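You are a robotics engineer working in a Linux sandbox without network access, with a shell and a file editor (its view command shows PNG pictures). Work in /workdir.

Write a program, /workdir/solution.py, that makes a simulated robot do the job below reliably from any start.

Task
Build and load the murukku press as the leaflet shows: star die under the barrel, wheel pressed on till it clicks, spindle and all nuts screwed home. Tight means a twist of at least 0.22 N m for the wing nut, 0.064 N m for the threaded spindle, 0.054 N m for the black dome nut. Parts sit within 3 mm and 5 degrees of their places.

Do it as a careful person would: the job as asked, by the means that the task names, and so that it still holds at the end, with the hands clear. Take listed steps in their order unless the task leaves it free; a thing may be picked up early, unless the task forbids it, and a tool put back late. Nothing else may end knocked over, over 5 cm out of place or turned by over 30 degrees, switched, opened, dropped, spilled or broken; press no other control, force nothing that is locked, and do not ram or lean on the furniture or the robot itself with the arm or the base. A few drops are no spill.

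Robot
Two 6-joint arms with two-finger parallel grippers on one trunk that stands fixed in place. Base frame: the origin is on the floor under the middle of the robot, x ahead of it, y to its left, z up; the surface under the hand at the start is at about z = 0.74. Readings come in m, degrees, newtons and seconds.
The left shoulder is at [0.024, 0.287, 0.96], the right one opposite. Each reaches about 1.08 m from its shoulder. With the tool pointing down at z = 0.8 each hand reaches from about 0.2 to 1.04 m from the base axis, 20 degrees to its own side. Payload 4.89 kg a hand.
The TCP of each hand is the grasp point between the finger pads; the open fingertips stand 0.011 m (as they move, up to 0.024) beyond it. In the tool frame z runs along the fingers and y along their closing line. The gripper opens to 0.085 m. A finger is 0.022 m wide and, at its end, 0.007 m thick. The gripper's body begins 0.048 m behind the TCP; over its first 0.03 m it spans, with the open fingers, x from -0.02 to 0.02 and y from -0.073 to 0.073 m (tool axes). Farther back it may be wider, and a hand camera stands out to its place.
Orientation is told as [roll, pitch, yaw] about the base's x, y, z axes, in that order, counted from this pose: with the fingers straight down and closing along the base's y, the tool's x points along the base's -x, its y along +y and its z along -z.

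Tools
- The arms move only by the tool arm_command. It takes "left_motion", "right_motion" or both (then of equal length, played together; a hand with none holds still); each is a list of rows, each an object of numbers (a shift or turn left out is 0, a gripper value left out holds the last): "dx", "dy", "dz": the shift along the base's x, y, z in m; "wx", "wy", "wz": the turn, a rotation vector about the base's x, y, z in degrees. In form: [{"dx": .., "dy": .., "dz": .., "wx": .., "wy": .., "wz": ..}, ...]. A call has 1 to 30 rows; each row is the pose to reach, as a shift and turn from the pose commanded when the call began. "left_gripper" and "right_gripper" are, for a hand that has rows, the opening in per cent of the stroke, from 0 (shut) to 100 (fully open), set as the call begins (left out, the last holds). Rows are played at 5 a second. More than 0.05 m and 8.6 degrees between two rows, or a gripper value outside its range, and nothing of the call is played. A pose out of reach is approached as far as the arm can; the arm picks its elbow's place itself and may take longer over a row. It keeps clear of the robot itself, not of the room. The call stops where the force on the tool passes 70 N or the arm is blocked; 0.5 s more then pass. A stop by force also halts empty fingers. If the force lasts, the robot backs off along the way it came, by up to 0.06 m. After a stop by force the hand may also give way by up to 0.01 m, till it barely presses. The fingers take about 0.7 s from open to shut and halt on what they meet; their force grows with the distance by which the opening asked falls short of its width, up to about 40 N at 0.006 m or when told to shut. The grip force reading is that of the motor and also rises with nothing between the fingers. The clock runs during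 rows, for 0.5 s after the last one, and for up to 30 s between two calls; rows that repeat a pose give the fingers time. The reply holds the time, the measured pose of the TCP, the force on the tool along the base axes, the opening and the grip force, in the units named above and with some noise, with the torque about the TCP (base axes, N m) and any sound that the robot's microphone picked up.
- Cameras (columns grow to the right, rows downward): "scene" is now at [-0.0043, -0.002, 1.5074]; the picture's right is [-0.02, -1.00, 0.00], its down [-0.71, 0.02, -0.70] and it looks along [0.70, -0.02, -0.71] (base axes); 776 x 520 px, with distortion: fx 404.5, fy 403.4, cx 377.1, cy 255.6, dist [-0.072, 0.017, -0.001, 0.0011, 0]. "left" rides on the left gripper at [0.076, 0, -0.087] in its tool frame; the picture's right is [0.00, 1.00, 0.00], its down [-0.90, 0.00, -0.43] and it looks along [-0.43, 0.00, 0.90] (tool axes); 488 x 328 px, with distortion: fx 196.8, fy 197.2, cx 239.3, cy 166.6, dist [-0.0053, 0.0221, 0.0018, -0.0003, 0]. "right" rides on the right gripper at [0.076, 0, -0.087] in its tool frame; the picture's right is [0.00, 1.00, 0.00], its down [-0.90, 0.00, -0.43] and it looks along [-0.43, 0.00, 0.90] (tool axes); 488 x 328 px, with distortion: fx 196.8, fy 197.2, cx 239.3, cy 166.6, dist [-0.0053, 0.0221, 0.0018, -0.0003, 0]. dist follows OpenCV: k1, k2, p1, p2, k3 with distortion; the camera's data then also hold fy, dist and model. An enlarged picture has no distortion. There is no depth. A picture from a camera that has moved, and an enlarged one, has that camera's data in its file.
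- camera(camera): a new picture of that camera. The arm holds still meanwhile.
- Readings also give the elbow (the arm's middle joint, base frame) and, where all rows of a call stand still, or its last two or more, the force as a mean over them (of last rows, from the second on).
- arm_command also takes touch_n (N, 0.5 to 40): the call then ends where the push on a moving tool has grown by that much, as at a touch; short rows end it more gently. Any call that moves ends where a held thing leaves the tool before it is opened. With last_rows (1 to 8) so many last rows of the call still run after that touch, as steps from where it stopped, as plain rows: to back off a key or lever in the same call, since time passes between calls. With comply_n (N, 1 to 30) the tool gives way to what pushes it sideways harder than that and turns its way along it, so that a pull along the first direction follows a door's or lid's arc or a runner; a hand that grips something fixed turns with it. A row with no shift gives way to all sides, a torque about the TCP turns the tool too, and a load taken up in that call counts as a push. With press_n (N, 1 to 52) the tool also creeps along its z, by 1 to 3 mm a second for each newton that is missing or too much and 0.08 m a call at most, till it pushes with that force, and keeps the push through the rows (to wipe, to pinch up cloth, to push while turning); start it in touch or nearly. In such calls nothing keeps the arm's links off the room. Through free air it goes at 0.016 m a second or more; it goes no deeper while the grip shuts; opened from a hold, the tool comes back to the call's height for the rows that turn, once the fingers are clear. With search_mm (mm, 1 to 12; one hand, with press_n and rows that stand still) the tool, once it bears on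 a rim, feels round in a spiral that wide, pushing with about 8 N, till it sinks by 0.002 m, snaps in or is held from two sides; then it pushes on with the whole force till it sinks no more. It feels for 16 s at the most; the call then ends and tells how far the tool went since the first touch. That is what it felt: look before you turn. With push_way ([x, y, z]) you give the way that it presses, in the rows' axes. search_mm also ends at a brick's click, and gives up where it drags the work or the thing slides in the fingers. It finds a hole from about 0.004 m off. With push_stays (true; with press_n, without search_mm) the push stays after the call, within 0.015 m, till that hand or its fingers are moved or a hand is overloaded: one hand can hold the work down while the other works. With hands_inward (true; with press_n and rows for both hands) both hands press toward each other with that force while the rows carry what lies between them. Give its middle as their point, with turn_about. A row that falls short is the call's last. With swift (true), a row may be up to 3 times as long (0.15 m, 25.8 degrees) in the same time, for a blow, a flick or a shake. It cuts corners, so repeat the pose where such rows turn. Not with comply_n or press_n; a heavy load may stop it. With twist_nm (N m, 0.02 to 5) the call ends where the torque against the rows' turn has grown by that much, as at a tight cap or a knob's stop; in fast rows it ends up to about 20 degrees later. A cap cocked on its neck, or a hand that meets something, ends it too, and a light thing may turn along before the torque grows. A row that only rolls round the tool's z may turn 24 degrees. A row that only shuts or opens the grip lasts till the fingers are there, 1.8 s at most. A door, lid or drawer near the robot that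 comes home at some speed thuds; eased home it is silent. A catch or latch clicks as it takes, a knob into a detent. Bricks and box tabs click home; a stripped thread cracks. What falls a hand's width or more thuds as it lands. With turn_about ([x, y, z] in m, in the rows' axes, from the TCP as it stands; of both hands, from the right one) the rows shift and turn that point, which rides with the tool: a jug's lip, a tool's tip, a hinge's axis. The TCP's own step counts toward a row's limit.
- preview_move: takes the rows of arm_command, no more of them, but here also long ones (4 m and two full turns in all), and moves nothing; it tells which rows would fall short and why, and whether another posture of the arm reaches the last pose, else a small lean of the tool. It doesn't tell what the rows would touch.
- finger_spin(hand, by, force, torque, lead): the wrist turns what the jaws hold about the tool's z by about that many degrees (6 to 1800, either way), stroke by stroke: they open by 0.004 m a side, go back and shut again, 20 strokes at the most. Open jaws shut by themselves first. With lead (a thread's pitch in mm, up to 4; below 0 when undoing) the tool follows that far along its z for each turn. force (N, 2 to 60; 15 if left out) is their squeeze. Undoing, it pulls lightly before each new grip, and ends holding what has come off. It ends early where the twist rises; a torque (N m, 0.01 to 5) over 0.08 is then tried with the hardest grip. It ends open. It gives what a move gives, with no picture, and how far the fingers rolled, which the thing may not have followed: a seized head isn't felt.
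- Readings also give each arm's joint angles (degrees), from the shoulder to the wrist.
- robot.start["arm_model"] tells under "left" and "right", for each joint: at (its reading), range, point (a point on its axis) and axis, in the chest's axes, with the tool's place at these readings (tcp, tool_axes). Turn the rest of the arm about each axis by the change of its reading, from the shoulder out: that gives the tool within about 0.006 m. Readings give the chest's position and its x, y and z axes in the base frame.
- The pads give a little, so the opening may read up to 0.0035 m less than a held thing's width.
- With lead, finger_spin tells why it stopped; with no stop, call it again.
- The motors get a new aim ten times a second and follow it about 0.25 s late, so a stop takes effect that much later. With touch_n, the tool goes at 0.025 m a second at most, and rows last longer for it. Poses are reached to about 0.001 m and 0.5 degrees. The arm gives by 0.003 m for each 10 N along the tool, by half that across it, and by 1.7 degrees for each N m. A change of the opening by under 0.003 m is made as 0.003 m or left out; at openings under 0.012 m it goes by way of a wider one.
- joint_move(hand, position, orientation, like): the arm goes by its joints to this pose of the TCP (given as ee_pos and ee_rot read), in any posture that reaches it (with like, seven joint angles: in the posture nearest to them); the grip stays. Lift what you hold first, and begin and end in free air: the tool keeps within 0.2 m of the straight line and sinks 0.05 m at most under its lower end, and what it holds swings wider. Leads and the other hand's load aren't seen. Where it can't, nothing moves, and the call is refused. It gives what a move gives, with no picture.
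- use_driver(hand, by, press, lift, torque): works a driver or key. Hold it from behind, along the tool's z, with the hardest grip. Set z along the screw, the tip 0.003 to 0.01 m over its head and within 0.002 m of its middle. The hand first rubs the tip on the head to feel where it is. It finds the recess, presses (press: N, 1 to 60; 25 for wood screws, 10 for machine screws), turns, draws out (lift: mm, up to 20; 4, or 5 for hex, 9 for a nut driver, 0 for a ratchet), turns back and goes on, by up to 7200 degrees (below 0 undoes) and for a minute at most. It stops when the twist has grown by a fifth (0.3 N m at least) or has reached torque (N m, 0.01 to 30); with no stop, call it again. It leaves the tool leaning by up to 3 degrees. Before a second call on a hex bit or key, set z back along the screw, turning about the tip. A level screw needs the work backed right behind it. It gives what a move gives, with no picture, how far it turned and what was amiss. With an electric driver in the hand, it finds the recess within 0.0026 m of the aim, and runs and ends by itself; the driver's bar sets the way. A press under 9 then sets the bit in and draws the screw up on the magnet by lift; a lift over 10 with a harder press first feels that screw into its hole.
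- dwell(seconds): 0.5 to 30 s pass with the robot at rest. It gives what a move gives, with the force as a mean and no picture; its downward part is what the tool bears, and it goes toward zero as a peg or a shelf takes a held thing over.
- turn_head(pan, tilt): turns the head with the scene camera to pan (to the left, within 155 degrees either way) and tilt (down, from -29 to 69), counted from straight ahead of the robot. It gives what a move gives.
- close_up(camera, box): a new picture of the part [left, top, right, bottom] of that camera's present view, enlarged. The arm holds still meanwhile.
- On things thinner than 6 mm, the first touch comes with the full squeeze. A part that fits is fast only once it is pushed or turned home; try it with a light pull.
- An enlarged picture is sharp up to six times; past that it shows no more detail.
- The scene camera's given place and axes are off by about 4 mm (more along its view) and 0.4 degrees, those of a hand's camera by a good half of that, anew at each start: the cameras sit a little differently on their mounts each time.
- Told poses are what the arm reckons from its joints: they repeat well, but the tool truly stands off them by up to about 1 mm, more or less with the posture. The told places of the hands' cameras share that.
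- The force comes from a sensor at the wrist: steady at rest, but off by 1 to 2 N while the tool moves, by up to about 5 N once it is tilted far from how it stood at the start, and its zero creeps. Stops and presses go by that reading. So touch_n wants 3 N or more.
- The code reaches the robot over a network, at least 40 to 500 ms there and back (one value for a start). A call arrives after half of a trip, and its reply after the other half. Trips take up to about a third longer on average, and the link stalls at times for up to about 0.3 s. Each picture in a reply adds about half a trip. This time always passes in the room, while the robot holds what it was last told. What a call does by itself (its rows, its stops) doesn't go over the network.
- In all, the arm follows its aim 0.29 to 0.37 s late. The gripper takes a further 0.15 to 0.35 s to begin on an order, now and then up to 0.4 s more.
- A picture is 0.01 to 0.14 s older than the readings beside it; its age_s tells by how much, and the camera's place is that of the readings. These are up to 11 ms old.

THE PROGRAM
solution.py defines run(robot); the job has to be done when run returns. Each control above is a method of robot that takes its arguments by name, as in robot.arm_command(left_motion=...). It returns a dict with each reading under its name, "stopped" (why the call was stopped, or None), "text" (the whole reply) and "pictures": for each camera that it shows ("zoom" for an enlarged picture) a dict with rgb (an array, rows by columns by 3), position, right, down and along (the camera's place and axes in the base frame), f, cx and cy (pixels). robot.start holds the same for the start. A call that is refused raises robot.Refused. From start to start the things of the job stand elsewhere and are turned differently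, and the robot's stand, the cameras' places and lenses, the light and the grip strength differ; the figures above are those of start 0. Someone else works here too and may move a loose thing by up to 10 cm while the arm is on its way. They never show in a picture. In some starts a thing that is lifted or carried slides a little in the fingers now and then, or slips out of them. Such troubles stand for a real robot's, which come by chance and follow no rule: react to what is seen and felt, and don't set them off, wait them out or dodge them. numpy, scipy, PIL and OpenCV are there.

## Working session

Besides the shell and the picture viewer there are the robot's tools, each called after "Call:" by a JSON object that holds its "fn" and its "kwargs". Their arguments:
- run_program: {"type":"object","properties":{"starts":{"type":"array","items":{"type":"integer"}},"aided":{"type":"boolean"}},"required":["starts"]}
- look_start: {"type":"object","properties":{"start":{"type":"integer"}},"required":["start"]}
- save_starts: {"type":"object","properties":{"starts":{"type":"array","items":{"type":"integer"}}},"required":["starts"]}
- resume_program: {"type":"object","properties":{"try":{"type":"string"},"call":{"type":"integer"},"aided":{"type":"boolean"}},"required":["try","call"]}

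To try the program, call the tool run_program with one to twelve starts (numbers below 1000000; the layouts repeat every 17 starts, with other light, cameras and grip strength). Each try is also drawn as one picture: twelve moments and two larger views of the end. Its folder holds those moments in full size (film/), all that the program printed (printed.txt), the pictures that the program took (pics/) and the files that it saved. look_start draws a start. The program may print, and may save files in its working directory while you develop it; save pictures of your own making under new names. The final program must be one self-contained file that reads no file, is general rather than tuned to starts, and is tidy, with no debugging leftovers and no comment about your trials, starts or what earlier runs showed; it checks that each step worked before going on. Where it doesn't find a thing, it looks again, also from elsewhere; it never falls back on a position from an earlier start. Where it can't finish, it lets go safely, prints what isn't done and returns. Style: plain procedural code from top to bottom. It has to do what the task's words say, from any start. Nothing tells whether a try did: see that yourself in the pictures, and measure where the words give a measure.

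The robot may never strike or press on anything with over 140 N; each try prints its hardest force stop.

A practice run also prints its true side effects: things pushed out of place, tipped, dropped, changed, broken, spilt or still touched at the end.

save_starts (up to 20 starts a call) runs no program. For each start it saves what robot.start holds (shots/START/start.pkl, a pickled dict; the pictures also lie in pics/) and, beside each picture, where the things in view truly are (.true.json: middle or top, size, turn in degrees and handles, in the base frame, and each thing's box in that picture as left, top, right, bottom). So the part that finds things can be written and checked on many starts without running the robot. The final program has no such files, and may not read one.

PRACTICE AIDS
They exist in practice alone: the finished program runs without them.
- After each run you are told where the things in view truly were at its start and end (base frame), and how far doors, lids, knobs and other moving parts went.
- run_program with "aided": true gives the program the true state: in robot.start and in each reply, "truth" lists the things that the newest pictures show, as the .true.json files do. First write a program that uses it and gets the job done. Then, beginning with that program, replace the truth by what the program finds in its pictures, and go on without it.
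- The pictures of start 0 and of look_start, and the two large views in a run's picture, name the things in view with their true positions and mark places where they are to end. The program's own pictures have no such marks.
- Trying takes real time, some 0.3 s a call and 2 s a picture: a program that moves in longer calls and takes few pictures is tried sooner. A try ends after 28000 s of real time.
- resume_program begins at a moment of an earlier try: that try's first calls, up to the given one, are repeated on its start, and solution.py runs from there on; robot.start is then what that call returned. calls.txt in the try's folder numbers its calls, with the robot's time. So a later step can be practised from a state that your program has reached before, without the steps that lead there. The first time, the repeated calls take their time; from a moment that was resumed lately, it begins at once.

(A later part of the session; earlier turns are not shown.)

```bash
cd /workdir && cat src/f_move.py && cat src/g_look.py
```

```text
# ---------------------------------------------------------------- moving

class Trouble(Exception):
    """Something didn't go as it should."""


class DeadEnd(Trouble):
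    """Trouble that another try won't mend."""


PARKED = {"left": shift(0.42, 0.55, 1.12) @ DOWN, "right": shift(0.42, -0.55, 1.12) @ DOWN}
ROW_KEYS = ("dx", "dy", "dz", "wx", "wy", "wz")
AMPLE, ARM_GIVE, LEEWAY = 20 * MM, 0.3 * MM, 12


def tool_of(cell, hand):
    T = shift(*cell.now[hand + "_ee_pos"])
    T[:3, :3] = Rotation.from_euler("xyz", cell.now[hand + "_ee_rot"], degrees=True).as_matrix()
    return T @ DOWN


def width_of(cell, hand):
    return cell.now[hand + "_width"]


def play(cell, hand, poses, width=None, **options):
    """One call of the arm through these poses; gives the reason for a stop, if there was one."""
    start = cell.aim[hand]
    rows = (np.r_[pose[:3, 3] - start[:3, 3], turn_between(start, pose)] for pose in poses)
    options[hand + "_motion"] = [dict(zip(ROW_KEYS, map(float, row))) for row in rows]
    if width is not None:
        options[hand + "_gripper"] = float(np.interp(width / MM, (0, 20.8, 43.2, 85.3), (0, 25, 50, 100)))
    try:
        cell.now = cell.robot.arm_command(**options)
    except cell.robot.Refused as refusal:
        cell.aim[hand] = tool_of(cell, hand)
        raise Trouble(f"a move was refused ({refusal})")
    cell.heard += str(cell.now.get("heard") or "")
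    if cell.held and "left the tool" in cell.now["text"]:
        cell.held.lost = True
    tool = tool_of(cell, hand)
    short = "out of reach" in cell.now["text"] and np.linalg.norm(tool[:3, 3] - poses[-1][:3, 3]) > 2 * MM
    if cell.now["stopped"] or short or "search_mm" in options:
        cell.aim[hand] = tool
    elif "press_n" in options:
        cell.aim[hand] = moved_to(poses[-1], (*poses[-1][:2, 3], tool[2, 3] - ARM_GIVE * options["press_n"]))
    else:
        cell.aim[hand] = poses[-1]
    return cell.now["stopped"]


def follow(cell, hand, poses, width=None, **options):
    for first in range(0, len(poses), 30):
        stop = play(cell, hand, poses[first:first + 30], None if first else width, **options)
        if stop:
            return stop
    return None


def part_way(A, B, share):
    return shift(*share * (B[:3, 3] - A[:3, 3])) @ turned_about(A, A[:3, 3], share * turn_between(A, B))


def straight(A, B, step, degrees=6):
    """Poses along the straight way from A to B."""
    count = int(max(np.linalg.norm(B[:3, 3] - A[:3, 3]) / step, np.linalg.norm(turn_between(A, B)) / degrees)) + 1
    return [part_way(A, B, share) for share in np.arange(1, count + 1) / count]


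def slide(cell, hand, *goals, step=12 * MM, **options):
    """Moves straight to each of the goals in turn."""
    corners = [cell.aim[hand], *goals]
    return follow(cell, hand, [pose for A, B in zip(corners, goals) for pose in straight(A, B, step) + [B]], **options)


def set_width(cell, hand, width):
    play(cell, hand, [cell.aim[hand]], width)


def obstacles(cell, without=()):
    clouds = [apply(thing.pose, KINDS[thing.name].cloud) for thing in cell.things if not any(
        thing is other for other in without)]
    return cKDTree(np.concatenate([cell.fixed] + clouds), balanced_tree=False, compact_nodes=False)


def clearance(cell, tree, hand, tool, width, load=np.zeros((0, 3))):
    """The room to spare round the arm, its gripper and the points of its load; below 0 it won't do."""
    q = joints_for(hand, tool, LEEWAY)
    if q is None:
        return -1.0
    frames = arm_frames(hand, q)
    elbow, wrist, centre = (T[:3, 3] for T in frames[1:4])
    side = frames[0][:3, 1] * (1 if hand == "right" else -1)
    knee = wrist + WRIST_SIDE * side
    links = [(elbow, wrist), (wrist - 0.02 * side, knee), (knee + 0.2 * (knee - centre), centre),
             (centre - 0.02 * tool[:3, 2], centre + 0.07 * tool[:3, 2])]
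    groups = [(apply(tool, np.concatenate([apply(frame, FINGER_POINTS) for frame in finger_frames(width)])), 1.6 * MM),
              (apply(tool, BODY_POINTS), 9 * MM), (apply(tool, load), 1.6 * MM),
              (np.concatenate([between(a, b, 0.03) for a, b in links]), 60 * MM)]
    room = min(np.min(points[:, 2] - ground(cell, points, margin), initial=1) - margin for points, margin in groups)
    for points, margin in groups:
        if room > 0 and len(points):
            room = min(room, tree.query(points, distance_upper_bound=margin + min(room, AMPLE))[0].min() - margin)
    return min(room, AMPLE)


def leg(hand, A, B):
    """Poses close together from A to B, turning as the joints would, and straight if the arm's reach allows."""
    start, end = joints_for(hand, A, LEEWAY), joints_for(hand, B, LEEWAY)
    count = int(max(np.linalg.norm(B[:3, 3] - A[:3, 3]) / (10 * MM), np.abs(end - start).sum() / 3.4)) + 1
    shares = np.arange(1, count + 1) / count
    swung = [arm_frames(hand, start + share * (end - start))[-1] for share in shares]
    direct = [moved_to(T, A[:3, 3] + share * (B[:3, 3] - A[:3, 3])) for T, share in zip(swung, shares)]
    return direct if all(joints_for(hand, T) is not None for T in direct[::3]) else swung


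def raised(hand, tool, height, front=None):
    """The tool at this height, drawn back to the front line if one is given, and as far as its reach needs."""
    home = unit((sided(hand, shift(*SHOULDER))[:3, 3] - tool[:3, 3]) * (1, 1, 0))
    x, y, _ = tool[:3, 3]
    poses = (moved_to(tool, (min(x, front or x), y, height) + back * home) for back in np.arange(0, 0.2, 0.02))
    return next((pose for pose in poses if joints_for(hand, pose) is not None), tool)


def rows_along(start, legs, pace=1.0):
    """Thins the poses of the legs out to rows, with a pause at each corner."""
    rows = [start]
    for poses in legs:
        for pose, after in zip(poses, poses[1:]):
            if (np.linalg.norm(after[:3, 3] - rows[-1][:3, 3]) > 40 * MM * pace
                    or np.linalg.norm(turn_between(rows[-1], after)) > 7 * pace):
                rows.append(pose)
        rows += [poses[-1]] * 2
    return rows[1:]


def travel(cell, hand, goal, width=None):
    """Takes the hand, with what it holds, to the goal by the shortest way that keeps clear of everything."""
    other = HANDS[hand == "left"]
    if goal is not PARKED[hand] and np.linalg.norm(tool_of(cell, other)[:3, 3] - PARKED[other][:3, 3]) > 0.02:
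        travel(cell, other, PARKED[other])
    start, held = tool_of(cell, hand), cell.held if cell.held and cell.held.hand == hand else None
    if joints_for(hand, start, LEEWAY) is None or joints_for(hand, goal, LEEWAY) is None:
        raise Trouble("a pose is out of reach")
    tree = obstacles(cell, [held.thing] if held else [])
    load = apply(inverse(held.grasp), KINDS[held.thing.name].sparse) if held else np.zeros((0, 3))
    opening = max(width_of(cell, hand), width or 0)
    ends = min(clearance(cell, tree, hand, pose, opening, load) for pose in (start, goal))
    routes = [[start, goal]]
    for rise in (0, 0.03, 0.07, 0.12, 0.18):
        height, front = max(start[2, 3], goal[2, 3]) + rise, cell.base[0, 3] - 0.16
        up, over = (raised(hand, pose, height) for pose in (start, goal))
        before = [raised(hand, pose, height, front) for pose in (start, goal)]
        routes += [[start, up, over, goal], [start, up, *before, over, goal]]
    best = (np.inf, None)
    for route in routes:
        corners = [B for A, B in zip([None] + route, route) if A is None or not np.allclose(A, B, atol=1e-5)]
        cost = sum(np.linalg.norm(B[:3, 3] - A[:3, 3]) + 0.02 for A, B in zip(corners, corners[1:]))
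        legs = [leg(hand, A, B) for A, B in zip(corners, corners[1:])] if cost < best[0] else []
        for pose in itertools.chain(*legs):
            room = clearance(cell, tree, hand, pose, opening, load)
            cost += np.inf if room < min(ends - MM, 0) else 0.1 * (1 - max(room, 0) / AMPLE) ** 2
            if cost >= best[0]:
                break
        best = min(best, (cost, legs), key=lambda pair: pair[0])
    if best[1] is None:
        raise Trouble("there is no clear way for the arm")
    pace = 0.35 if held and KINDS[held.thing.name].give else 1
    stop = follow(cell, hand, rows_along(start, best[1], pace), width) if best[1] else None
    if stop:
        raise Trouble(f"the arm was stopped on its way ({stop})")
    cell.aim[hand] = part_way(cell.aim[hand], tool_of(cell, hand), 0.5)


# ---------------------------------------------------------------- looking

HAND_PICTURE = {"f": 197.0, "centre": np.array([239.3, 166.6]), "rgb": np.zeros((328, 488, 0))}


def box_round(view, points):
    """The part of the view, in its proportions, that shows these points."""
    size = np.array(view["rgb"].shape[1::-1]) - 1
    pixels = np.clip(project(view, points), 0, size)
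    half = size / 2 * np.clip(np.max(np.ptp(pixels, axis=0) / size), 1 / 6, 1)
    middle = np.clip((pixels.min(0) + pixels.max(0)) / 2, half, size - half)
    return [int(round(value)) for value in (*(middle - half), *(middle + half))]


def gripper_blocks(tool, width):
    return [(FINGER, tool @ frame) for frame in finger_frames(width)]


def photo(cell, hand, points):
    """An enlarged picture of the points from the hand's camera."""
    tool = tool_of(cell, hand)
    frame = box_round(HAND_PICTURE | {"eye": tool @ CAMERA @ cell.lens[hand]}, points)
    picture = cell.robot.close_up(camera=hand, box=frame)["pictures"]["zoom"]
    return make_view(picture, cell.lens[hand], gripper_blocks(tool, width_of(cell, hand))) | {"hand": hand}


def around(point, size):
    return point + size * unit(grid(1, 1, 1, 1))


def calibrate(cell, hand):
    """Finds roughly how the camera sits on its mount, from where it sees the open finger pads."""
    if width_of(cell, hand) < STROKE - MM:
        set_width(cell, hand, STROKE)
    tool = tool_of(cell, hand)
    views = [photo(cell, hand, around(apply(tool, MM * np.array([5, side * 46, -8])), 27 * MM)) | {"blocks": []}
             for side in SIDES]
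    guesses = [tool @ shift(z=z * MM) for z in range(-6, 7, 2)]
    seen, _, share = locate(views, PAD_EDGES, guesses, grid(7, 6, 1, 0.5), 0.4 * MM, 5, (2, 2, 3, 0.2, 0.2, 0.2),
                            CAMERA)
    if share < 0.6:
        raise Trouble(f"the {hand} camera doesn't show its fingers")
    cell.lens[hand] = inverse(views[0]["eye"]) @ tool @ inverse(seen) @ views[0]["eye"]
    return [(view | {"eye": view["eye"] @ cell.lens[hand]}, PAD_EDGES, tool) for view in views]


def adjust(cell, pads, views):
    """Fits the base's pose and both cameras' mounts together to the pictures of the pads and of the base."""
    def corrected(view, x):
        return view | {"eye": view["eye"] @ nudge(x[6:12] if view["hand"] == "left" else x[12:])}

    def scenes(x):
        return [(corrected(view, x), *rest) for view, *rest in pads + [(view, BASE, cell.base @ nudge(x)) for view in views]]

    x, _ = refine(scenes, (4, 4, 4, 0.1, 0.1, 0.5) + (2, 2, 2, 0.4, 0.4, 0.4) * 2, (8, 6, 4, 3, 3, 2, 2, 2))
    cell.base = cell.base @ nudge(x)
    cell.lens = {"left": cell.lens["left"] @ nudge(x[6:12]), "right": cell.lens["right"] @ nudge(x[12:])}
    note_fixtures(cell)
    return [corrected(view, x) for view in views]


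def scene_view(cell, points=None):
    picture = cell.robot.camera(camera="scene")["pictures"]["scene"]
    if points is not None:
        picture = cell.robot.close_up(camera="scene", box=box_round(make_view(picture), points))["pictures"]["zoom"]
    return make_view(picture)


def find_base(cell, mat_height):
    """The green base and the leaflet's stand, as the head sees them."""
    view = scene_view(cell, [(x, y, mat_height) for x in (0.5, 1.1) for y in (-0.55, 0.55)])
    _, _, stats, middles = cv2.connectedComponentsWithStats(colour_mask(view, "green").astype(np.uint8))
    for patch in np.argsort(-stats[1:, 4])[:4] + 1:
        point = at_height(view, middles[patch], mat_height + 20 * MM) - 20 * MM * Z
        guesses = [shift(*point) @ turn(Z, yaw) for yaw in range(-45, 46, 5)]
        base, _, share = locate([view], BASE, guesses, grid(30, 30, 0, 2), 2 * MM, 3, (5, 5, 1, 0.1, 0.1, 4))
        if share > 0.45:
            cell.base = base
            view = scene_view(cell, apply(base, [(0.1, -0.5, 0), (0.1, 0.6, 0), (0.45, 0.6, 0.3)]))
            guesses = [base @ shift(0.2, y, -0.009) @ turn(Z, yaw) @ turn(Y, 32)
                       for y in (-0.25, 0, 0.25) for yaw in range(-30, 31, 5)]
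            cell.leaflet = locate([view], LEAFLET, guesses, grid(100, 140, 0, 5), 5 * MM, 6, (10, 10, 0.1, 0.1, 3, 5))[0]
            return True
    return False


def note_fixtures(cell):
    cell.fixed = np.r_[apply(cell.base, surface(BASE + HOLDERS, 2 * MM)), apply(cell.leaflet, surface(LEAFLET_ROOM, 7 * MM))]


def take_bearings(cell):
    for pan in (None, 0, 25, -25):
        if pan is not None:
            cell.now = cell.robot.turn_head(pan=pan, tilt=45)
        if find_base(cell, TABLE_HEIGHT + BOARD_THICKNESS):
            return note_fixtures(cell)
    raise Trouble("the base of the press isn't to be seen")


def survey(cell, back=0.135, height=0.33, stations=(0.42, 0.14)):
    """Both hands fly over the board; gives their pictures."""
    views = []
    for hand, side in zip(HANDS, SIDES):
        for y in side * np.array(stations):
            spot = apply(cell.base, (-back, y, height))
            poses = (moved_to(turn(Y, -lean) @ DOWN, spot) for lean in range(4, 50, 4))
            travel(cell, hand, next(pose for pose in poses if joints_for(hand, pose) is not None), STROKE)
            for ends in ((-0.28, -0.04), (-0.1, 0.2)):
                views.append(photo(cell, hand, apply(cell.base, [(x, y + dy, 0) for x in ends for dy in (-0.2, 0.2)])))
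    return views


def viewpoints(cell, hand, points, without, yaw):
    """Two poses from which the hand's camera sees the points well, and from different sides;
    none if they are out of reach."""
    middle, tree, blocks = points.mean(0), obstacles(cell), scenery(cell, without)
    choices = []
    for slant, side in [(8, 180)] + list(itertools.product((22, 38), (180, 140, 220, 100, 260, 50, 310))):
        way = (turn(Z, side) @ turn(Y, slant))[:3, 2]
        shown = np.mean(in_sight(blocks, points, middle + 0.3 * way))
        for distance, lean in itertools.product((0.23, 0.28, 0.34, 0.42), (-10, 0, 10, 20, 30)):
            tool = turn(Y, -lean) @ turn(Z, yaw) @ DOWN
            tool = moved_to(tool, middle + distance * way - (tool @ CAMERA)[:3, 3])
            u, v = project(HAND_PICTURE | {"eye": tool @ CAMERA}, middle)
            if (80 < u < 400 and 55 < v < 190 and joints_for(hand, tool) is not None
                    and clearance(cell, tree, hand, tool, STROKE) > 12 * MM):
                choices.append((shown - 1.5 * distance - 0.001 * abs(side - 180), way, tool))
                break
    pairs = [(a[0] + b[0] + 0.02 * min(angle(a[1], b[1]), 32), a[2], b[2]) for a, b in itertools.combinations(choices, 2)]
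    best, here = max(pairs, key=lambda pair: pair[0], default=())[1:], tool_of(cell, hand)[:3, 3]
    return sorted(best, key=lambda tool: np.linalg.norm(tool[:3, 3] - here))


def nearer_hand(cell, point):
    """The hand on the point's side; near the middle, the one that is at work."""
    busy = [hand for hand in HANDS if np.linalg.norm(tool_of(cell, hand)[:3, 3] - PARKED[hand][:3, 3]) > 0.02]
    return busy[0] if busy and abs(point[1]) < 0.08 else HANDS[int(point[1] < 0)]


def two_views(cell, points, size, without=None, hand=None, yaw=0):
    middle = points.mean(0)
    hand, views = hand or nearer_hand(cell, middle), []
    for tool in viewpoints(cell, hand, points, without, yaw):
        travel(cell, hand, tool, STROKE)
        view = photo(cell, hand, around(middle, size))
        views.append(view | {"blocks": view["blocks"] + scenery(cell, without)})
    return views


def views_of(cell, thing, margin=14 * MM):
    part = KINDS[thing.name]
    points = apply(thing.pose, part.sparse[::len(part.sparse) // 40])
    return prepared(two_views(cell, points, 1.15 * part.radius + margin, thing), part, middle_of(thing))


def read_slots(views, die):
    """Notes whether a steel die has slots rather than holes, and lays its y axis along them."""
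    span = MM * np.arange(-16, 16.1, 0.25)
    floor = apply(die.pose, np.dstack([*np.meshgrid(span, span), np.full((len(span),) * 2, 3 * MM)]))
    view = max(views, key=lambda view: unit(view["eye"][:3, 3] - die.pose[:3, 3]) @ die.pose[:3, 2])
    gy, gx = np.gradient(sample(view["tone"], project(view, floor)).mean(2))
    inside = np.hypot(*np.meshgrid(span, span)) < 16 * MM
    grain = np.sum((gx + 1j * gy)[inside] ** 2) / np.sum((gx ** 2 + gy ** 2)[inside])
    die.slotted = abs(grain) > 0.5
    die.pose = die.pose @ turn(Z, np.degrees(np.angle(grain)) / 2)


def read_tab(views, pan):
    """The pan is nearly square: its black tab tells which way round it lies."""
    shape = KINDS[pan.name].shape
    poses = [locate(views, shape, [pan.pose @ turn(Z, yaw)], grid(3, 3, 2, 1), MM, 1, (2, 2, 1, 1, 1, 2))[0]
             for yaw in (0, 90, 180, 270)]
    pan.pose = max(poses, key=lambda pose: agreement(views, shape[1:2], pose)[0])


def read_ends(views, thing, expected):
    """Tells which way up a part is that looks much the same both ways (the barrel's foot is chamfered outside
    and its mouth inside). The way that is expected counts as well, the more the longer its vector is."""
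    part = KINDS[thing.name]
    ways = [locate(views, part.shape, [pose], grid(3, 3, 3, 0.5), 0.5 * MM, 1, (2, 2, 2, 1, 1, 1))
            for pose in (thing.pose, flipped(part, thing.pose))]
    thing.pose = max(ways, key=lambda fit: fit[1] + 20 * fit[0][:3, 2] @ expected)[0]


def shows_hole(views, nut):
    """Whether the upper face of a dome nut that stands on end is dark in its middle."""
    face = apply(nut.pose, MM * np.array([circle(radius, 17 if nut.pose[2, 2] > 0 else 0.6, 24) for radius in (1, 2, 3, 6)]))
    tones = [sample(view["tone"], project(view, face)).mean(2) for view in views]
    return max(np.median(tone[3]) - np.percentile(tone[:3], 25) for tone in tones) > 0.15


def possible(cell, views, thing, pose):
    """Whether the part could be at this pose: in no other's place, sunk in nothing, well in sight and of its colour."""
    part, points = KINDS[thing.name], apply(pose, KINDS[thing.name].sparse) + 4.5 * MM * Z
    twins = [middle_of(other) for other in cell.things if other.name == thing.name and other is not thing]
    free = in_sight(the_press(cell), points, points + 0.1 * MM) & (points[:, 2] > ground(cell, points))
    shown = max(np.mean(in_sight(view["blocks"], points, view["eye"][:3, 3]) & in_picture(view, points)) for view in views)
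    return (all(np.linalg.norm(twin - apply(pose, part.middle)) > 5 * MM for twin in twins) and free.mean() > 0.83
            and shown > 0.45 and (pose[2, 2] > 0 or thing.name != "catch pan")
            and colour_share(views, part, pose) > 0.3 * part.fill)


def fit_tumbled(cell, views, thing):
    """The best fit of a part that may lie any way round and on anything: (pose, score, share), or None."""
    part, clean = KINDS[thing.name], [unexplained(view) for view in views]
    grain = max(part.radius / MM / 15, 1.5)
    rough = [pose for rise in (-14 * MM, 14 * MM) for pose in fits(
        clean, part.shape, tumbled_poses(cell, part, middle_of(thing) + rise * Z), grid(30, 30, 14, grain), grain * MM, 4)]
    turns = np.array([turned_about(np.eye(4), part.middle, axis / MM) for axis in grid(14, 14, 7 * bool(part.spin), 7)])
    fine = [locate(clean, part.shape, pose @ turns, grain * grid(3, 3, 4, 0.5), grain * MM / 2.5, 2)
            for pose in rough + [flipped(part, pose) for pose in rough]]
    for pose, _, _ in sorted(fine, key=lambda fit: -fit[1]):
        if possible(cell, views, thing, pose):
            return locate(views, part.shape, pose @ turns, grid(2, 2, 2, 0.5), 0.6 * MM, 3)
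    return None


def inspect(cell, thing, fallen=False):
    """Measures a loose part from close by; False if it isn't where it was thought to be."""
    part, views = KINDS[thing.name], views_of(cell, thing, (14 + 16 * fallen) * MM)
    if not views:
        return False
    guesses, expected = resting_poses(cell, part, middle_of(thing), 6) + [thing.pose], thing.pose[:3, 2] * thing.placed
    pose, _, share = locate(views, part.shape, guesses, grid(10, 10, 2, 1), MM, 8, (3, 3, 0.7, 2, 2, 5))
    share *= possible(cell, views, thing, pose)
    if fallen or share < part.clear + 0.1:
        other = fit_tumbled(cell, views, thing)
        pose, _, share = other if other and other[2] > max(share + 0.04, part.clear + 0.08) else (pose, None, share)
    if share < part.clear:
        return False
    thing.pose = flipped(part, pose) if part.either_way and pose[:3, 2] @ (Z - 0.3 * X) < 0 else pose
    if thing.name == "catch pan":
        read_tab(views, thing)
    if thing.name == "barrel" or part.shape is DIE:
        read_ends(views, thing, expected)
    if thing.name == "dome nut" and abs(thing.pose[2, 2]) > 0.8:
        read_ends(views, thing, -10 * Z if shows_hole(views, thing) else 10 * Z)
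    level = settled(cell, part, thing.pose)
    thing.level = level is not None
    if thing.level:
        pose = locate(views, part.shape, [level], grid(4, 4, 1, 0.5), 0.6 * MM, 1, (2, 2, 0.5, 0.01, 0.01, 2))[0]
        thing.pose = moved_to(pose, (*pose[:2, 3], (level[2, 3] + pose[2, 3]) / 2))
    if thing.name == "steel die":
        read_slots(views, thing)
    return True


def search_board(cell, name, **flight):
    spot_parts(cell, survey(cell, **flight))


def search_press(cell, name):
    """Looks for a part that has fallen on the press: it is where its colour shows from all sides."""
    part = KINDS[name]
    points, votes = apply(cell.base @ shift(z=0.09), grid(88, 176, 88, 4)), 0
    alike = [(KINDS[thing.name].shape, thing.pose) for thing in cell.things if KINDS[thing.name].colour == part.colour]
    alike += [({"steel": STUDS, "green": BASE}.get(part.colour, []), cell.base), (LEAFLET, cell.leaflet)]
    for hand in HANDS:
        for view in two_views(cell, apply(cell.base, MM * circle(60, DECK_TOP + 5, 12)), 0.15, hand=hand):
            known = cv2.dilate(covered(view, alike + view["blocks"][:2]), disc(view, points.mean(0), 5 * MM))
            mask = cv2.GaussianBlur(np.float32(colour_mask(view, part.colour) > known), (0, 0),
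                                    0.4 * part.radius / pixel_size(view, points.mean(0)))
            votes += np.sqrt(sample(np.pad(mask, 1), project(view, points.reshape(45, -1, 3)) + 1)).ravel()
    votes *= np.minimum(obstacles(cell).query(points)[0], points[:, 2] - cell.base[2, 3]) < part.radius + 4 * MM
    for _ in range(3):
        point = points[np.argmax(votes)]
        votes[np.linalg.norm(points - point, axis=1) < part.radius + 10 * MM] = 0
        thing = loose(name, shift(*point - part.middle))
        L('press', rel(shift(*point)))
        if inspect(cell, thing, fallen=True):
            return cell.things.insert(0, thing)


def find(cell, name):
    """A loose part of this kind, freshly measured. One that isn't in its place is searched for."""
    searches = [(search_board, {}), (search_press, {}),
                (search_board, {"back": 0.04, "height": 0.31, "stations": (0.5, 0.27, 0.04)}),
                (search_board, {"back": 0.24, "height": 0.3, "stations": (0.33, 0.05)})]
    cell.mistaken = []
    for _ in range(25):
        while missing(cell, name) and searches:
            search, flight = searches.pop(0)
            search(cell, name, **flight)
        thing = next((thing for thing in cell.things if thing.name == name and not thing.fitted), None)
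        if thing is None:
            break
        before = middle_of(thing)
        if not inspect(cell, thing):
            forget(cell, thing)
            cell.mistaken.append((name, before))
        elif np.linalg.norm(middle_of(thing) - before) < 14 * MM:
            return thing
    raise DeadEnd(f"the {name} isn't to be found")


def find_strays(cell, sought):
    """Other parts that have gone from their places may now be in the way of the one that is sought."""
    for name in sorted(cell.astray - {sought}):
        if missing(cell, name):
            with suppress(DeadEnd):
                find(cell, name)
    cell.astray.clear()


def measure_base(cell, views, offsets, grain):
    """Corrects the base's pose; the leaflet's, which shares its error, goes with it."""
    base, _, share = locate(views, BASE, [cell.base], offsets, grain, 1, (4, 4, 4, 0.1, 0.1, 1))
    if share < 0.36:
        raise Trouble("the base of the press doesn't show clearly")
    cell.base, cell.leaflet = base, shift(*(base - cell.base)[:3, 3]) @ cell.leaflet
    note_fixtures(cell)


def get_ready(cell):
    """Measures the cameras, the base and all the parts that can be seen."""
    pads = []
    for hand in HANDS:
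        pads += calibrate(cell, hand)
        follow(cell, hand, rows_along(tool_of(cell, hand), [leg(hand, tool_of(cell, hand), PARKED[hand])]))
    take_bearings(cell)
    wide, close = survey(cell), []
    measure_base(cell, wide, grid(54, 42, 9, 1.5), 1.3 * MM)
    for hand, yaw in (("right", 0), ("right", -110), ("left", 0), ("left", 110)):
        views = two_views(cell, apply(cell.base, MM * circle(40, DECK_TOP + 5, 12)), 0.1, hand=hand, yaw=yaw)
        close += [view | {"blocks": view["blocks"][:2]} for view in views]
    measure_base(cell, close, grid(6, 6, 7, 1), MM)
    spot_parts(cell, adjust(cell, pads, wide + close)[:len(wide)])
```

```bash
cd /workdir && cat dev/m8.py; ls runs | tail -20; cat src/b_shapes.py | sed -n 60,131p; cat dev/build.py
```

```text
PLANS={'a':(53,36.3),'b':(53,35.0),'c':(53,33.8),'d':(41,37.4),'e':(40.2,36.6),'f':(53,38.6,35.4),'g':(53,37.4),'i':(80,36.3)}
def dev_main(cell):
    T=cell.robot.start['truth']; T=T['things'] if isinstance(T,dict) else T
    mid=np.array(next(t for t in T if t['name']=='dough log')['centre']); h='left'
    rng=np.random.default_rng(int.from_bytes(os.urandom(4),'big')); U=rng.uniform
    G=lambda yaw: shift(*mid+24.35*MM*Z)@turn(Z,yaw)@DOWN
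    yaws=[0,60,-60]; out=[]; order=[k for _ in range(3) for k in rng.permutation(list(PLANS))]
    slide(cell,h,shift(z=0.12)@G(0),step=0.04); slide(cell,h,G(0),step=0.02)
    def go(w):
        t=cell.now['time']; play(cell,h,[cell.aim[h]],w*MM); return cell.now['time']-t,width_of(cell,h)/MM,cell.now[h+'_grasp_force'],bool(cell.now['stopped'])
    for k in order[:22]:
        g=G(yaws[0]+U(-3,3))@shift(0,U(-.4,.4)*MM,0)
        play(cell,h,[cell.aim[h]]*3+straight(cell.aim[h],g,0.02,8),max(PLANS[k][0],47)*MM)
        if PLANS[k][0]<47: go(PLANS[k][0])
        r=[go(w) for w in PLANS[k][1:]]; d,w,F,s=r[-1]
        cell.now=cell.robot.dwell(seconds=0.5); F2=cell.now[h+'_grasp_force']; w2=width_of(cell,h)/MM
        bad=s or w<PLANS[k][-1]-2.6 or w<32 or d>2.1 and F+F2<1.2
        out.append(f'{k} {d:.1f}s {w:.1f}>{w2:.1f} {F:.1f}>{F2:.1f}'+'!'*s+' BAD'*bool(bad))
        if bad:
            yaws.pop(0)
            if not yaws: break
    print(' | '.join(out))
    if yaws:
        play(cell,h,[cell.aim[h]]*3,47*MM); go(42)
        r=cell.robot.finger_spin(hand=h,by=-6,force=2,lead=-1)
        print('SPIN',r[h+'_width'],r[h+'_grasp_force'],[l for l in r['text'].split('\n') if not l.startswith(('time','left','right','chest','head'))])
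        cell.now=r; cell.aim[h]=tool_of(cell,h); go(47); go(36.3); print('after',width_of(cell,h),mean_squeeze(cell,h))
    go(60); slide(cell,h,shift(z=0.06)@cell.aim[h])
059_start73
059_start74
059_start75
059_start77
059_start84
059_start86
059_start87
059_start96
060_start100
060_start117
060_start134
060_start151
060_start168
060_start185
060_start202
060_start219
060_start236
060_start253
060_start270
060_start84
    """Points all over the outside of the shape."""
    points = []
    for solid in shape:
        if "loops" in solid:
            loops = np.array(solid["loops"])
            sides = [between(loops[:, i - 1], loops[:, i], step)[1:] for i in range(loops.shape[1])]
            under, over = np.concatenate(sides).swapaxes(0, 1)
            points += [between(under, over, step)] + [
                between(loop, loop.mean(0) + solid["bore"] * unit(loop - loop.mean(0)), step) for loop in (under, over)]
    points = np.concatenate([patch.reshape(-1, 3) for patch in points])
    return points[np.unique(np.round(points / (0.8 * step)), axis=0, return_index=True)[1]]


def hidden(shape, points, eye):
    """Which of the points the shape hides from the eye."""
    ray = eye - points
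    ray[np.abs(ray) < 1e-9] = 1e-9
    out = np.zeros(len(points), bool)
    skin = 0.15 * MM
    for solid in shape:
        if "ring" in solid:
            x, y, inner, outer, top, low, high = solid["ring"]
            ends = (np.array([[low + skin], [high - skin]]) - points[:, 2]) / ray[:, 2]
            flat = points[:, :2] - (x, y)
            a, b, c = np.sum(ray[:, :2] ** 2, 1), np.sum(flat * ray[:, :2], 1), np.sum(flat ** 2, 1)
            wall, bore = (np.sqrt(np.maximum(b * b - a * (c - r * r), 0))
                          for r in (min(outer, top) - skin, inner + skin))
            enter = np.maximum(np.maximum(ends.min(0), (-b - wall) / a), 0)
            leave = np.minimum(np.minimum(ends.max(0), (-b + wall) / a), 1)
            out |= (enter < leave) & ~((inner > 0) & (enter >= (-b - bore) / a) & (leave <= (-b + bore) / a))
        elif "normals" in solid:
            slope = ray @ solid["normals"].T + 1e-12
            cross = (solid["offsets"] - skin - points @ solid["normals"].T) / slope
            enter = np.maximum(np.where(slope < 0, cross, 0).max(1), 0)
            out |= enter < np.where(slope > 0, cross, 1).min(1)
    return out


def in_sight(blocks, points, eye):
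    """Which of the points none of these (shape, pose) pairs hides from the eye."""
    seen = np.ones(len(points), bool)
    for shape, pose in blocks:
        seen &= ~hidden(shape, apply(inverse(pose), points), apply(inverse(pose), eye))
    return seen


def limbs(solid, eye):
    """The two straight outlines of a ring as the eye sees it."""
    x, y, _, outer, top, low, high = solid["ring"]
    to_eye = eye - (x, y, low)
    facing = (outer + (top - outer) * to_eye[2] / (high - low)) / max(np.hypot(*to_eye[:2]), 1e-9)
    angles = np.arctan2(to_eye[1], to_eye[0]) + np.arccos(np.clip(facing, -1, 1)) * np.array([-1, 1])
    return [[(x + r * np.cos(a), y + r * np.sin(a), z) for r, z in ((outer, low), (top, high))]
            for a in angles if abs(facing) < 0.95]


def edge_points(shape, eye, step):
    """Points and directions along the edges and outlines of the shape that the eye sees."""
    points, ways = [], []
    for solid in shape:
        for x, y, radius, z in solid["circles"]:
            points.append(circle(radius, z, int(2 * np.pi * radius / step) + 1, x, y))
            ways.append(np.cross(Z, points[-1] - (x, y, z)) / radius)
        for a, b in np.array(solid["lines"] + (limbs(solid, eye) if "ring" in solid else [])):
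            count = int(np.linalg.norm(b - a) / step + 0.6)
            points.append(a + np.outer((np.arange(count) + 0.5) / max(count, 1), b - a))
            ways.append(np.tile(unit(b - a), (count, 1)))
    points, ways = np.concatenate(points), np.concatenate(ways)
    seen = ~hidden(shape, points, eye)
    return points[seen], ways[seen]


"build.py [main.py [state.pkl]] [keep]: with no arguments the final program"
import sys,glob,base64,zlib,re
a=[x for x in sys.argv[1:] if x!='keep']
s=''.join(open(f).read() for f in sorted(glob.glob('/workdir/src/*.py'))).rstrip()+'\n'
if a:
    st=base64.b64encode(zlib.compress(open(a[1],'rb').read())).decode() if len(a)>1 else ''
    first=int(re.search(r'state_(\d+)',a[1]).group(1)) if st else 0
    s+=f'\nKEEP={"keep" in sys.argv}\nSTATE="{st}"\nFIRST={first}\n'+open('/workdir/dev/hooks.py').read()+open(a[0]).read()
else: s=re.sub(r'(?m)^ *L\(.*\n','',s)
compile(s,'s','exec'); open('/workdir/solution.py','w').write(s); print(len(s.split('\n')),'lines')
```

```bash
cd /workdir && cat runs/060_*/printed.txt | tr '|' '\n' | grep -E '^ ?e ' | awk '{print $2,$3,$4,$5}' | sort -k2 | tr '\n' ';' ; echo; grep -n "slack_grips\|close_softly\|mean_squeeze" src/*.py; cat dev/hooks.py dev/m1.py; nproc
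```

```text
1.8s 35.3>35.3 1.1>1.2 ;1.5s 35.7>35.7 1.3>1.0 ;1.4s 35.7>35.7 1.5>2.0 ;1.8s 36.0>36.0 0.0>0.1 ;1.6s 36.0>36.0 0.7>1.0 ;1.8s 36.0>36.0 2.4>1.7 ;1.8s 36.1>36.1 1.1>1.1 ;1.6s 36.3>35.9 0.7>0.9 ;1.6s 36.3>36.3 0.6>0.8 ;1.6s 36.3>36.3 1.1>0.5 ;1.8s 36.3>36.3 1.1>1.0 ;1.9s 36.3>36.3 1.3>1.0 ;1.8s 36.4>36.4 0.0>0.2 ;1.5s 36.4>36.4 0.9>1.5 ;1.7s 36.4>36.4 1.0>1.3 ;1.6s 36.4>36.4 1.1>1.1 ;1.8s 36.4>36.4 1.3>0.7 ;1.9s 36.5>36.5 0.6>0.9 ;1.9s 36.5>36.5 0.9>1.0 ;1.9s 36.6>36.6 0.9>0.7 ;1.5s 36.7>36.4 0.9>1.2 ;1.6s 36.7>36.7 0.8>0.8 ;1.5s 36.7>36.7 0.9>0.2 ;2.0s 36.7>36.7 1.3>1.2 ;1.5s 36.8>36.8 0.2>0.8 ;1.4s 36.8>36.8 0.7>0.5 ;
src/h_handle.py:148:def mean_squeeze(cell, hand):
src/h_handle.py:152:def close_softly(cell, hand, width):
src/h_handle.py:154:    width -= 1.2 * MM * min(max(cell.slack_grips - 1, 0), 2)
src/h_handle.py:184:        close_softly(cell, hand, plan.width - part.give)
src/h_handle.py:188:    if part.give and mean_squeeze(cell, hand) < 0.8:
src/h_handle.py:189:        cell.slack_grips += 1
src/h_handle.py:207:            and (cell.now[hand + "_grasp_force"] > 0.9 or mean_squeeze(cell, hand) > 0.4))
src/j_job.py:9:                           things=[], astray=set(), mistaken=[], failed=[], slack_grips=0, held=None, heard="")

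# ======== DEV HOOKS
import pickle,time,base64,os,zlib,json
np.set_printoptions(precision=2,suppress=True,linewidth=170)
_D=SimpleNamespace(cell=None,n=0,log=open('log.txt','w'),rec=[],k=0,truth={},moves=open('moves.txt','w'))
def L(*a):
    print(f"[{_D.n}|{_D.cell.now['time']:.0f}s]" if _D.cell else '',*a,file=_D.log,flush=True)
def rel(T):
    R=inverse(_D.cell.base)@T if getattr(_D.cell,'base',None) is not None else T
    return f"{(R[:3,3]*1000).round(1)} tilt {angle(R[:3,2],Z):.1f} dir {heading(R[:3,2]):.0f} yaw {heading(R[:3,0]):.0f}"
class _Robot:
    def __init__(s,r): s.r=r; s.start=r.start; s.Refused=r.Refused
    def __getattr__(s,k):
        def f(**a):
            r=getattr(s.r,k)(**a); _D.n+=1
            if r.get('truth'): _D.truth[_D.n]=r['truth']
            if k=='arm_command': print(_D.n,json.dumps([a,{x:r[x] for x in r if x.endswith(('ee_pos','ee_rot','stopped','text'))}]),file=_D.moves,flush=True)
            if k not in('close_up','camera','preview_move'):
                h='left' if 'left_motion' in a or a.get('hand')=='left' else 'right'
                o={x:y for x,y in a.items() if 'motion' not in x}
                if r['stopped'] or set(o)-{h+'_gripper'} or len(a.get(h+'_motion',[]))==1 or 'sound' in r['text'].lower() or 'heard' in r['text'].lower():
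                    b=_D.cell.base[:3,3] if getattr(_D.cell,'base',None) is not None else 0
                    extra=[l for l in r['text'].split('\n') if not l.startswith(('time','left','right','chest','head'))]
                    L('   >',k[:3],h[0],len(a.get(h+'_motion',[])),{x.replace(h+'_',''):np.round(y,3).tolist() for x,y in o.items()},((np.array(r[h+'_ee_pos'])-b)*1000).round(1),np.array(r[h+'_ee_rot']),'F',np.array(r[h+'_force']),'T',np.array(r[h+'_torque']),'w',round(r[h+'_width']*1000,1),r[h+'_grasp_force'],' '.join(extra).replace('the force on the tool changed by as much as was asked','TOUCH').split('; the commanded pose')[0][:400] if 'search_mm' not in a and 'press_n' not in a else ' '.join(extra)[:500])
            return r
        return f
_locate=locate
def locate(views,shape,guesses,offsets,*a,**k):
    t0=time.time(); res=_locate(views,shape,guesses,offsets,*a,**k)
    who=sys._getframe(1).f_code.co_name
    if who not in('candidates','spot_parts'):
        name=([n for n,p in KINDS.items() if p.shape is shape]+['-'])[0].replace('steel ','')
        L(' locate',who,name,rel(res[0]),f'share {res[2]:.2f} moved {np.linalg.norm(res[0][:3,3]-guesses[0][:3,3])*1000:.1f}mm {angle(res[0][:3,2],guesses[0][:3,2]):.1f}deg {time.time()-t0:.1f}s')
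        ims=[]
        for v in views[:3]:
            im=v['rgb'].copy(); _,px,_=outline_in(v,shape,res[0],6)
            for u,w in px: cv2.circle(im,(int(round(u*8)),int(round(w*8))),6,(0,255,0),-1,cv2.LINE_AA,3)
            ims.append(cv2.resize(im,(488,327)))
        _D.k+=1; cv2.imwrite(f'fit_{_D.n:04d}_{_D.k:03d}_{who}_{name.replace(" ","")}.jpg',np.hstack(ims)[:,:,::-1])
        if KEEP: _D.rec.append((who,name,[{x:v[x] for x in('rgb','eye','f','centre')}|{'blocks':v['blocks']} for v in views],guesses[0],res[0],res[2],_D.n))
    return res
import sys,traceback
def save(tag):
    c=_D.cell; pickle.dump({k:v for k,v in vars(c).items() if k not in('robot','now','fixed')},open(f'state_{_D.n:04d}_{tag}.pkl','wb'))
def dev_cell(robot):
    c=new_cell(_Robot(robot)); _D.cell=c
    if STATE:
        vars(c).update(pickle.loads(zlib.decompress(base64.b64decode(STATE)))); note_fixtures(c); _D.n=FIRST
        for t in c.things: vars(t).update({'placed':False,'lift':LIFT}|vars(t))
        if c.held: vars(c.held).update({'aloft':True,'way_out':[],'bite':1}|vars(c.held))
    return c
def run(robot):
    c=dev_cell(robot)
    try: dev_main(c)
    except Exception: L(traceback.format_exc()); print(traceback.format_exc()[-150:])
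    finally:
        if KEEP: pickle.dump(_D.rec,open('rec.pkl','wb'))
        if _D.truth: pickle.dump(_D.truth,open('truth.pkl','wb'))
def dev_main(cell):
    vars(cell).setdefault("failed",[])
    if not STATE:
        persist(cell, get_ready, tries=2); save('ready')
        for t in cell.things: L('seen',t.name,rel(t.pose))
    done=sum(t.fitted for t in cell.things)
    try:
        for name in STEPS[done:]:
            L('=====',name)
            persist(cell, fit, name); save(name.replace(' ',''))
        print('DONE')
    except Trouble as t:
        print('STOP',name,t)
    park(cell)
2
```

```bash
cd /workdir && grep -h "seated? dough" runs/*/log.txt | sed 's/.*seated? //' | sort -k3 | awk '{printf "%s ;\n",$0}' | head -60; head -30 runs/059_start96/calls.txt | cut -c1-200
```

```text
dough share 0.11 colour 0.00 brass 0.99 [-0.95  4.3   4.18] 0.4 ;
dough share 0.21 colour 0.00 brass 0.97 [-5.03  0.99  3.09] 0.5 ;
dough share 0.50 colour 0.01 brass 0.17 [-3.11  0.66  1.25] 1.8 ;
dough share 0.54 colour 0.00 brass 0.13 [ 0.17  0.83 -2.2 ] 0.1 ;
dough share 0.65 colour 0.03 brass 0.16 [-1.67 -0.8   1.43] 3.2 ;
dough share 0.67 colour 0.29 brass 0.11 [ 1.16 -1.81  0.38] 1.4 ;
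dough share 0.73 colour 0.00 brass 0.14 [-0.43 -0.57  0.2 ] 0.3 ;
dough share 0.73 colour 0.06 brass 0.11 [ 0.45 -0.43 -2.22] 0.5 ;
dough share 0.74 colour 0.00 brass 0.13 [ 1.46 -0.   -0.11] 0.5 ;
dough share 0.75 colour 0.10 brass 0.12 [0.14 0.15 0.23] 0.2 ;
dough share 0.76 colour 0.03 brass 0.12 [-0.25  0.29 -0.33] 0.3 ;
dough share 0.77 colour 0.00 brass 0.12 [ 0.82 -0.22  0.23] 0.3 ;
dough share 0.77 colour 0.10 brass 0.13 [ 0.38  0.24 -0.09] 0.4 ;
dough share 0.78 colour 0.01 brass 0.10 [ 0.01  2.16 -1.96] 0.6 ;
dough share 0.79 colour 0.00 brass 0.18 [ 0.59 -0.53 -2.89] 0.2 ;
dough share 0.80 colour 0.00 [-0.06  1.24  0.5 ] 2.7 ;
dough share 0.81 colour 0.01 brass 0.12 [ 0.65  0.77 -1.34] 2.4 ;
dough share 0.82 colour 0.22 brass 0.12 [-0.27  1.47 -0.89] 1.7 ;
dough share 0.83 colour 0.00 brass 0.11 [ 0.16 -0.12 -0.75] 0.7 ;
dough share 0.85 colour 0.03 brass 0.10 [ 1.1   0.39 -2.08] 0.2 ;
dough share 0.86 colour 0.00 brass 0.17 [ 0.34  0.97 -1.18] 0.1 ;
dough share 0.86 colour 0.01 brass 0.10 [ 0.84  1.99 -0.34] 0.5 ;
dough share 0.86 colour 0.02 [ 0.41  0.79 -1.58] 0.3 ;
dough share 0.87 colour 0.00 brass 0.10 [ 0.36 -0.19 -1.79] 0.3 ;
dough share 0.87 colour 0.00 brass 0.10 [ 0.38  0.24 -1.2 ] 0.3 ;
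dough share 0.87 colour 0.00 brass 0.16 [ 0.28  1.67 -0.56] 1.4 ;
dough share 0.87 colour 0.10 brass 0.13 [-0.63  0.04 -1.29] 2.0 ;
dough share 0.88 colour 0.00 [ 0.34  1.3  -1.47] 1.5 ;
dough share 0.88 colour 0.00 brass 0.08 [ 1.42  0.03 -2.25] 0.5 ;
dough share 0.88 colour 0.00 brass 0.12 [-0.32 -2.01 -0.84] 2.2 ;
dough share 0.88 colour 0.00 brass 0.13 [ 1.26  1.99 -0.77] 1.9 ;
dough share 0.88 colour 0.00 brass 0.14 [ 0.22  0.39 -1.5 ] 2.4 ;
dough share 0.89 colour 0.00 brass 0.07 [ 1.37  0.14 -2.12] 0.5 ;
dough share 0.89 colour 0.00 brass 0.11 [-0.52 -1.17 -0.95] 1.8 ;
dough share 0.89 colour 0.01 brass 0.10 [ 0.54 -0.35 -1.29] 0.3 ;
dough share 0.89 colour 0.04 [ 0.08  0.45 -0.98] 3.2 ;
dough share 0.89 colour 0.06 [ 0.46 -0.23 -1.11] 0.4 ;
dough share 0.90 colour 0.00 [ 0.4  -0.43 -1.63] 0.1 ;
dough share 0.90 colour 0.00 brass 0.12 [ 0.08 -1.57 -1.14] 0.8 ;
dough share 0.91 colour 0.00 brass 0.12 [ 0.6  -0.62 -1.42] 0.7 ;
dough share 0.92 colour 0.01 brass 0.11 [ 0.66 -0.07 -1.43] 0.3 ;
1 0.1 s close_up
2 0.2 s close_up
3 3.6 s arm_command
4 3.7 s close_up
5 3.8 s close_up
6 6.6 s arm_command
7 6.7 s camera
8 6.9 s close_up
9 7.7 s camera
10 7.9 s close_up
11 10.3 s arm_command
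12 10.4 s close_up
13 10.6 s close_up
14 12.9 s arm_command
15 13.0 s close_up
16 13.2 s close_up
17 16.6 s arm_command
18 18.9 s arm_command
19 19.0 s close_up
20 19.1 s close_up
21 21.7 s arm_command
22 21.8 s close_up
23 21.9 s close_up
24 24.9 s arm_command
25 25.1 s close_up
26 27.7 s arm_command
27 27.8 s close_up
28 33.4 s arm_command
29 33.5 s close_up
30 35.5 s arm_command
```

```bash
cd /workdir && python3 - <<'E'
import glob,re,collections,numpy as np
d=collections.defaultdict(list)
for f in glob.glob('runs/*/log.txt'):
    for l in open(f):
        m=re.search(r'seated\? (.*?) share ([\d.]+).*\[(.*)\] ([\d.]+)',l)
        if m: d[m[1]].append((float(m[2]),*map(float,m[3].split()),float(m[4]),f.split('/')[1]))
for k,v in d.items():
    a=np.array([x[:5] for x in v]); print(k,len(v),'share',np.sort(a[:,0])[:6],'xy',np.sort(np.hypot(a[:,1],a[:,2]))[-4:].round(1),'z',np.sort(a[:,3])[[0,1,2,-3,-2,-1]],'tilt',np.sort(a[:,4])[-4:])
E
```

```text
catch pan 45 share [0.54 0.57 0.58 0.6  0.6  0.6 ] xy [1.6 1.8 1.9 2.5] z [-5.18 -4.34 -3.92 -0.27 -0.26 -0.02] tilt [1.7 2.1 2.4 2.6]
steel die 90 share [0.28 0.29 0.31 0.36 0.61 0.63] xy [1.5 1.8 2.2 2.3] z [-5.03 -4.53 -4.46  0.81  1.13  1.19] tilt [0.6 0.6 1.9 3. ]
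star die 43 share [0.27 0.43 0.52 0.56 0.59 0.6 ] xy [1.2 1.6 1.6 3.9] z [-3.88 -3.72 -1.85  0.55  0.61  0.94] tilt [2.  2.  2.2 3.1]
barrel 41 share [0.41 0.61 0.62 0.65 0.66 0.68] xy [1.3 1.5 2.6 4.1] z [-3.32 -1.27 -1.07  0.05  0.08  0.25] tilt [0.7 0.8 0.9 0.9]
dough 41 share [0.11 0.21 0.5  0.54 0.65 0.67] xy [2.4 3.2 4.4 5.1] z [-2.89 -2.25 -2.22  1.43  3.09  4.18] tilt [2.4 2.7 3.2 3.2]
piston 36 share [0.21 0.53 0.54 0.6  0.61 0.63] xy [1.  1.1 1.2 4.8] z [-1.17 -0.86 -0.73  0.53  0.58  1.4 ] tilt [0.7 0.7 0.8 0.8]
sleeve 70 share [0.27 0.36 0.52 0.54 0.58 0.6 ] xy [1.4 1.5 4.1 6.2] z [-2.13 -1.87 -1.87  0.51  2.07  2.18] tilt [0.5 0.5 0.7 1.4]
bridge 34 share [0.25 0.28 0.66 0.67 0.68 0.68] xy [1.  1.  3.9 6.2] z [-4.34 -1.38 -1.38  0.29  0.29  2.66] tilt [0.6 0.7 1.1 1.2]
washer 63 share [0.5  0.53 0.57 0.59 0.64 0.64] xy [1.2 1.4 1.4 2.2] z [-1.62 -1.42 -1.33  0.61  0.73  0.91] tilt [2.4 2.5 2.6 2.6]
wing nut 5 share [0.62 0.68 0.7  0.72 0.74] xy [0.5 0.7 0.9 1. ] z [-0.94 -0.63 -0.39 -0.39 -0.2   0.03] tilt [0.4 0.5 0.9 1.8]Traceback (most recent call last):
  File "<stdin>", line 8, in <module>
IndexError: index 2 is out of bounds for axis 0 with size 2
```

```bash
cd /workdir && grep -H "seated?" runs/*/log.txt | awk '{for(i=1;i<=NF;i++) if($i=="share" && $(i+1)<0.56) print}' | sed 's/runs.//; s/.log.txt//; s/colour.*brass [0-9.]*//' | cut -c1-130
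```

```text
026_start3:[551|1115s] seated? spindle share 0.40 colour 0.93 [1.11 0.19 0.72] 0.7
027_start7:[572|1351s] seated? spindle share 0.39 colour 0.96 [ 0.09 -2.1   1.53] 1.3
029_start45:[248|526s] seated? sleeve share 0.54  [ 0.36 -0.59 -1.04] 0.3
030_start2:[121|261s] seated? star die share 0.43  [-1.46 -0.67 -3.72] 3.1
030_start2:[177|390s] seated? barrel share 0.41  [-4.04 -0.42 -3.32] 0.7
030_start2:[261|617s] seated? dough share 0.21  [-5.03  0.99  3.09] 0.5
030_start2:[317|733s] seated? piston share 0.21  [-3.35 -3.47  0.58] 0.7
030_start2:[374|839s] seated? sleeve share 0.27  [4.01 4.67 2.07] 1.4
030_start2:[453|1081s] seated? sleeve share 0.36  [-1.24 -3.89  2.18] 0.5
030_start2:[589|1450s] seated? bridge share 0.25  [ 2.26 -3.2   2.66] 1.2
030_start4:[102|254s] seated? steel die share 0.29  [ 2.26 -0.46 -4.53] 0.4
030_start4:[284|875s] seated? star die share 0.27  [-3.09  2.3  -3.88] 0.8
030_start4:[376|1109s] seated? dough share 0.11  [-0.95  4.3   4.18] 0.4
030_start4:[503|1423s] seated? bridge share 0.28  [-4.22  4.58 -4.34] 1.1
030_start6:[65|143s] seated? catch pan share 0.54  [-0.32  1.2  -1.84] 2.1
030_start6:[84|184s] seated? steel die share 0.31  [-1.46  0.03 -5.03] 3.0
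043_start17:[225|555s] seated? dough share 0.54  [ 0.17  0.83 -2.2 ] 0.1
043_start17:[362|882s] seated? washer share 0.50  [ 0.64 -0.23 -0.23] 1.3
043_start29:[125|296s] seated? star die share 0.52  [ 1.08 -0.05 -1.85] 2.0
043_start29:[310|688s] seated? washer share 0.53  [ 0.36 -0.99  0.47] 1.6
044_start25:[84|189s] seated? steel die share 0.36  [-1.7  -1.34 -4.46] 1.9
044_start48:[83|228s] seated? steel die share 0.28  [-1.16 -0.13 -4.2 ] 0.2
044_start48:[208|596s] seated? dough share 0.50  [-3.11  0.66  1.25] 1.8
049_start56:[228|421s] seated? piston share 0.53  [-0.58 -1.07  1.4 ] 0.1
049_start58:[237|499s] seated? piston share 0.54  [-0.16  0.06 -0.12] 0.8
049_start60:[236|591s] seated? sleeve share 0.52  [-0.15  0.53 -1.02] 0.1
```

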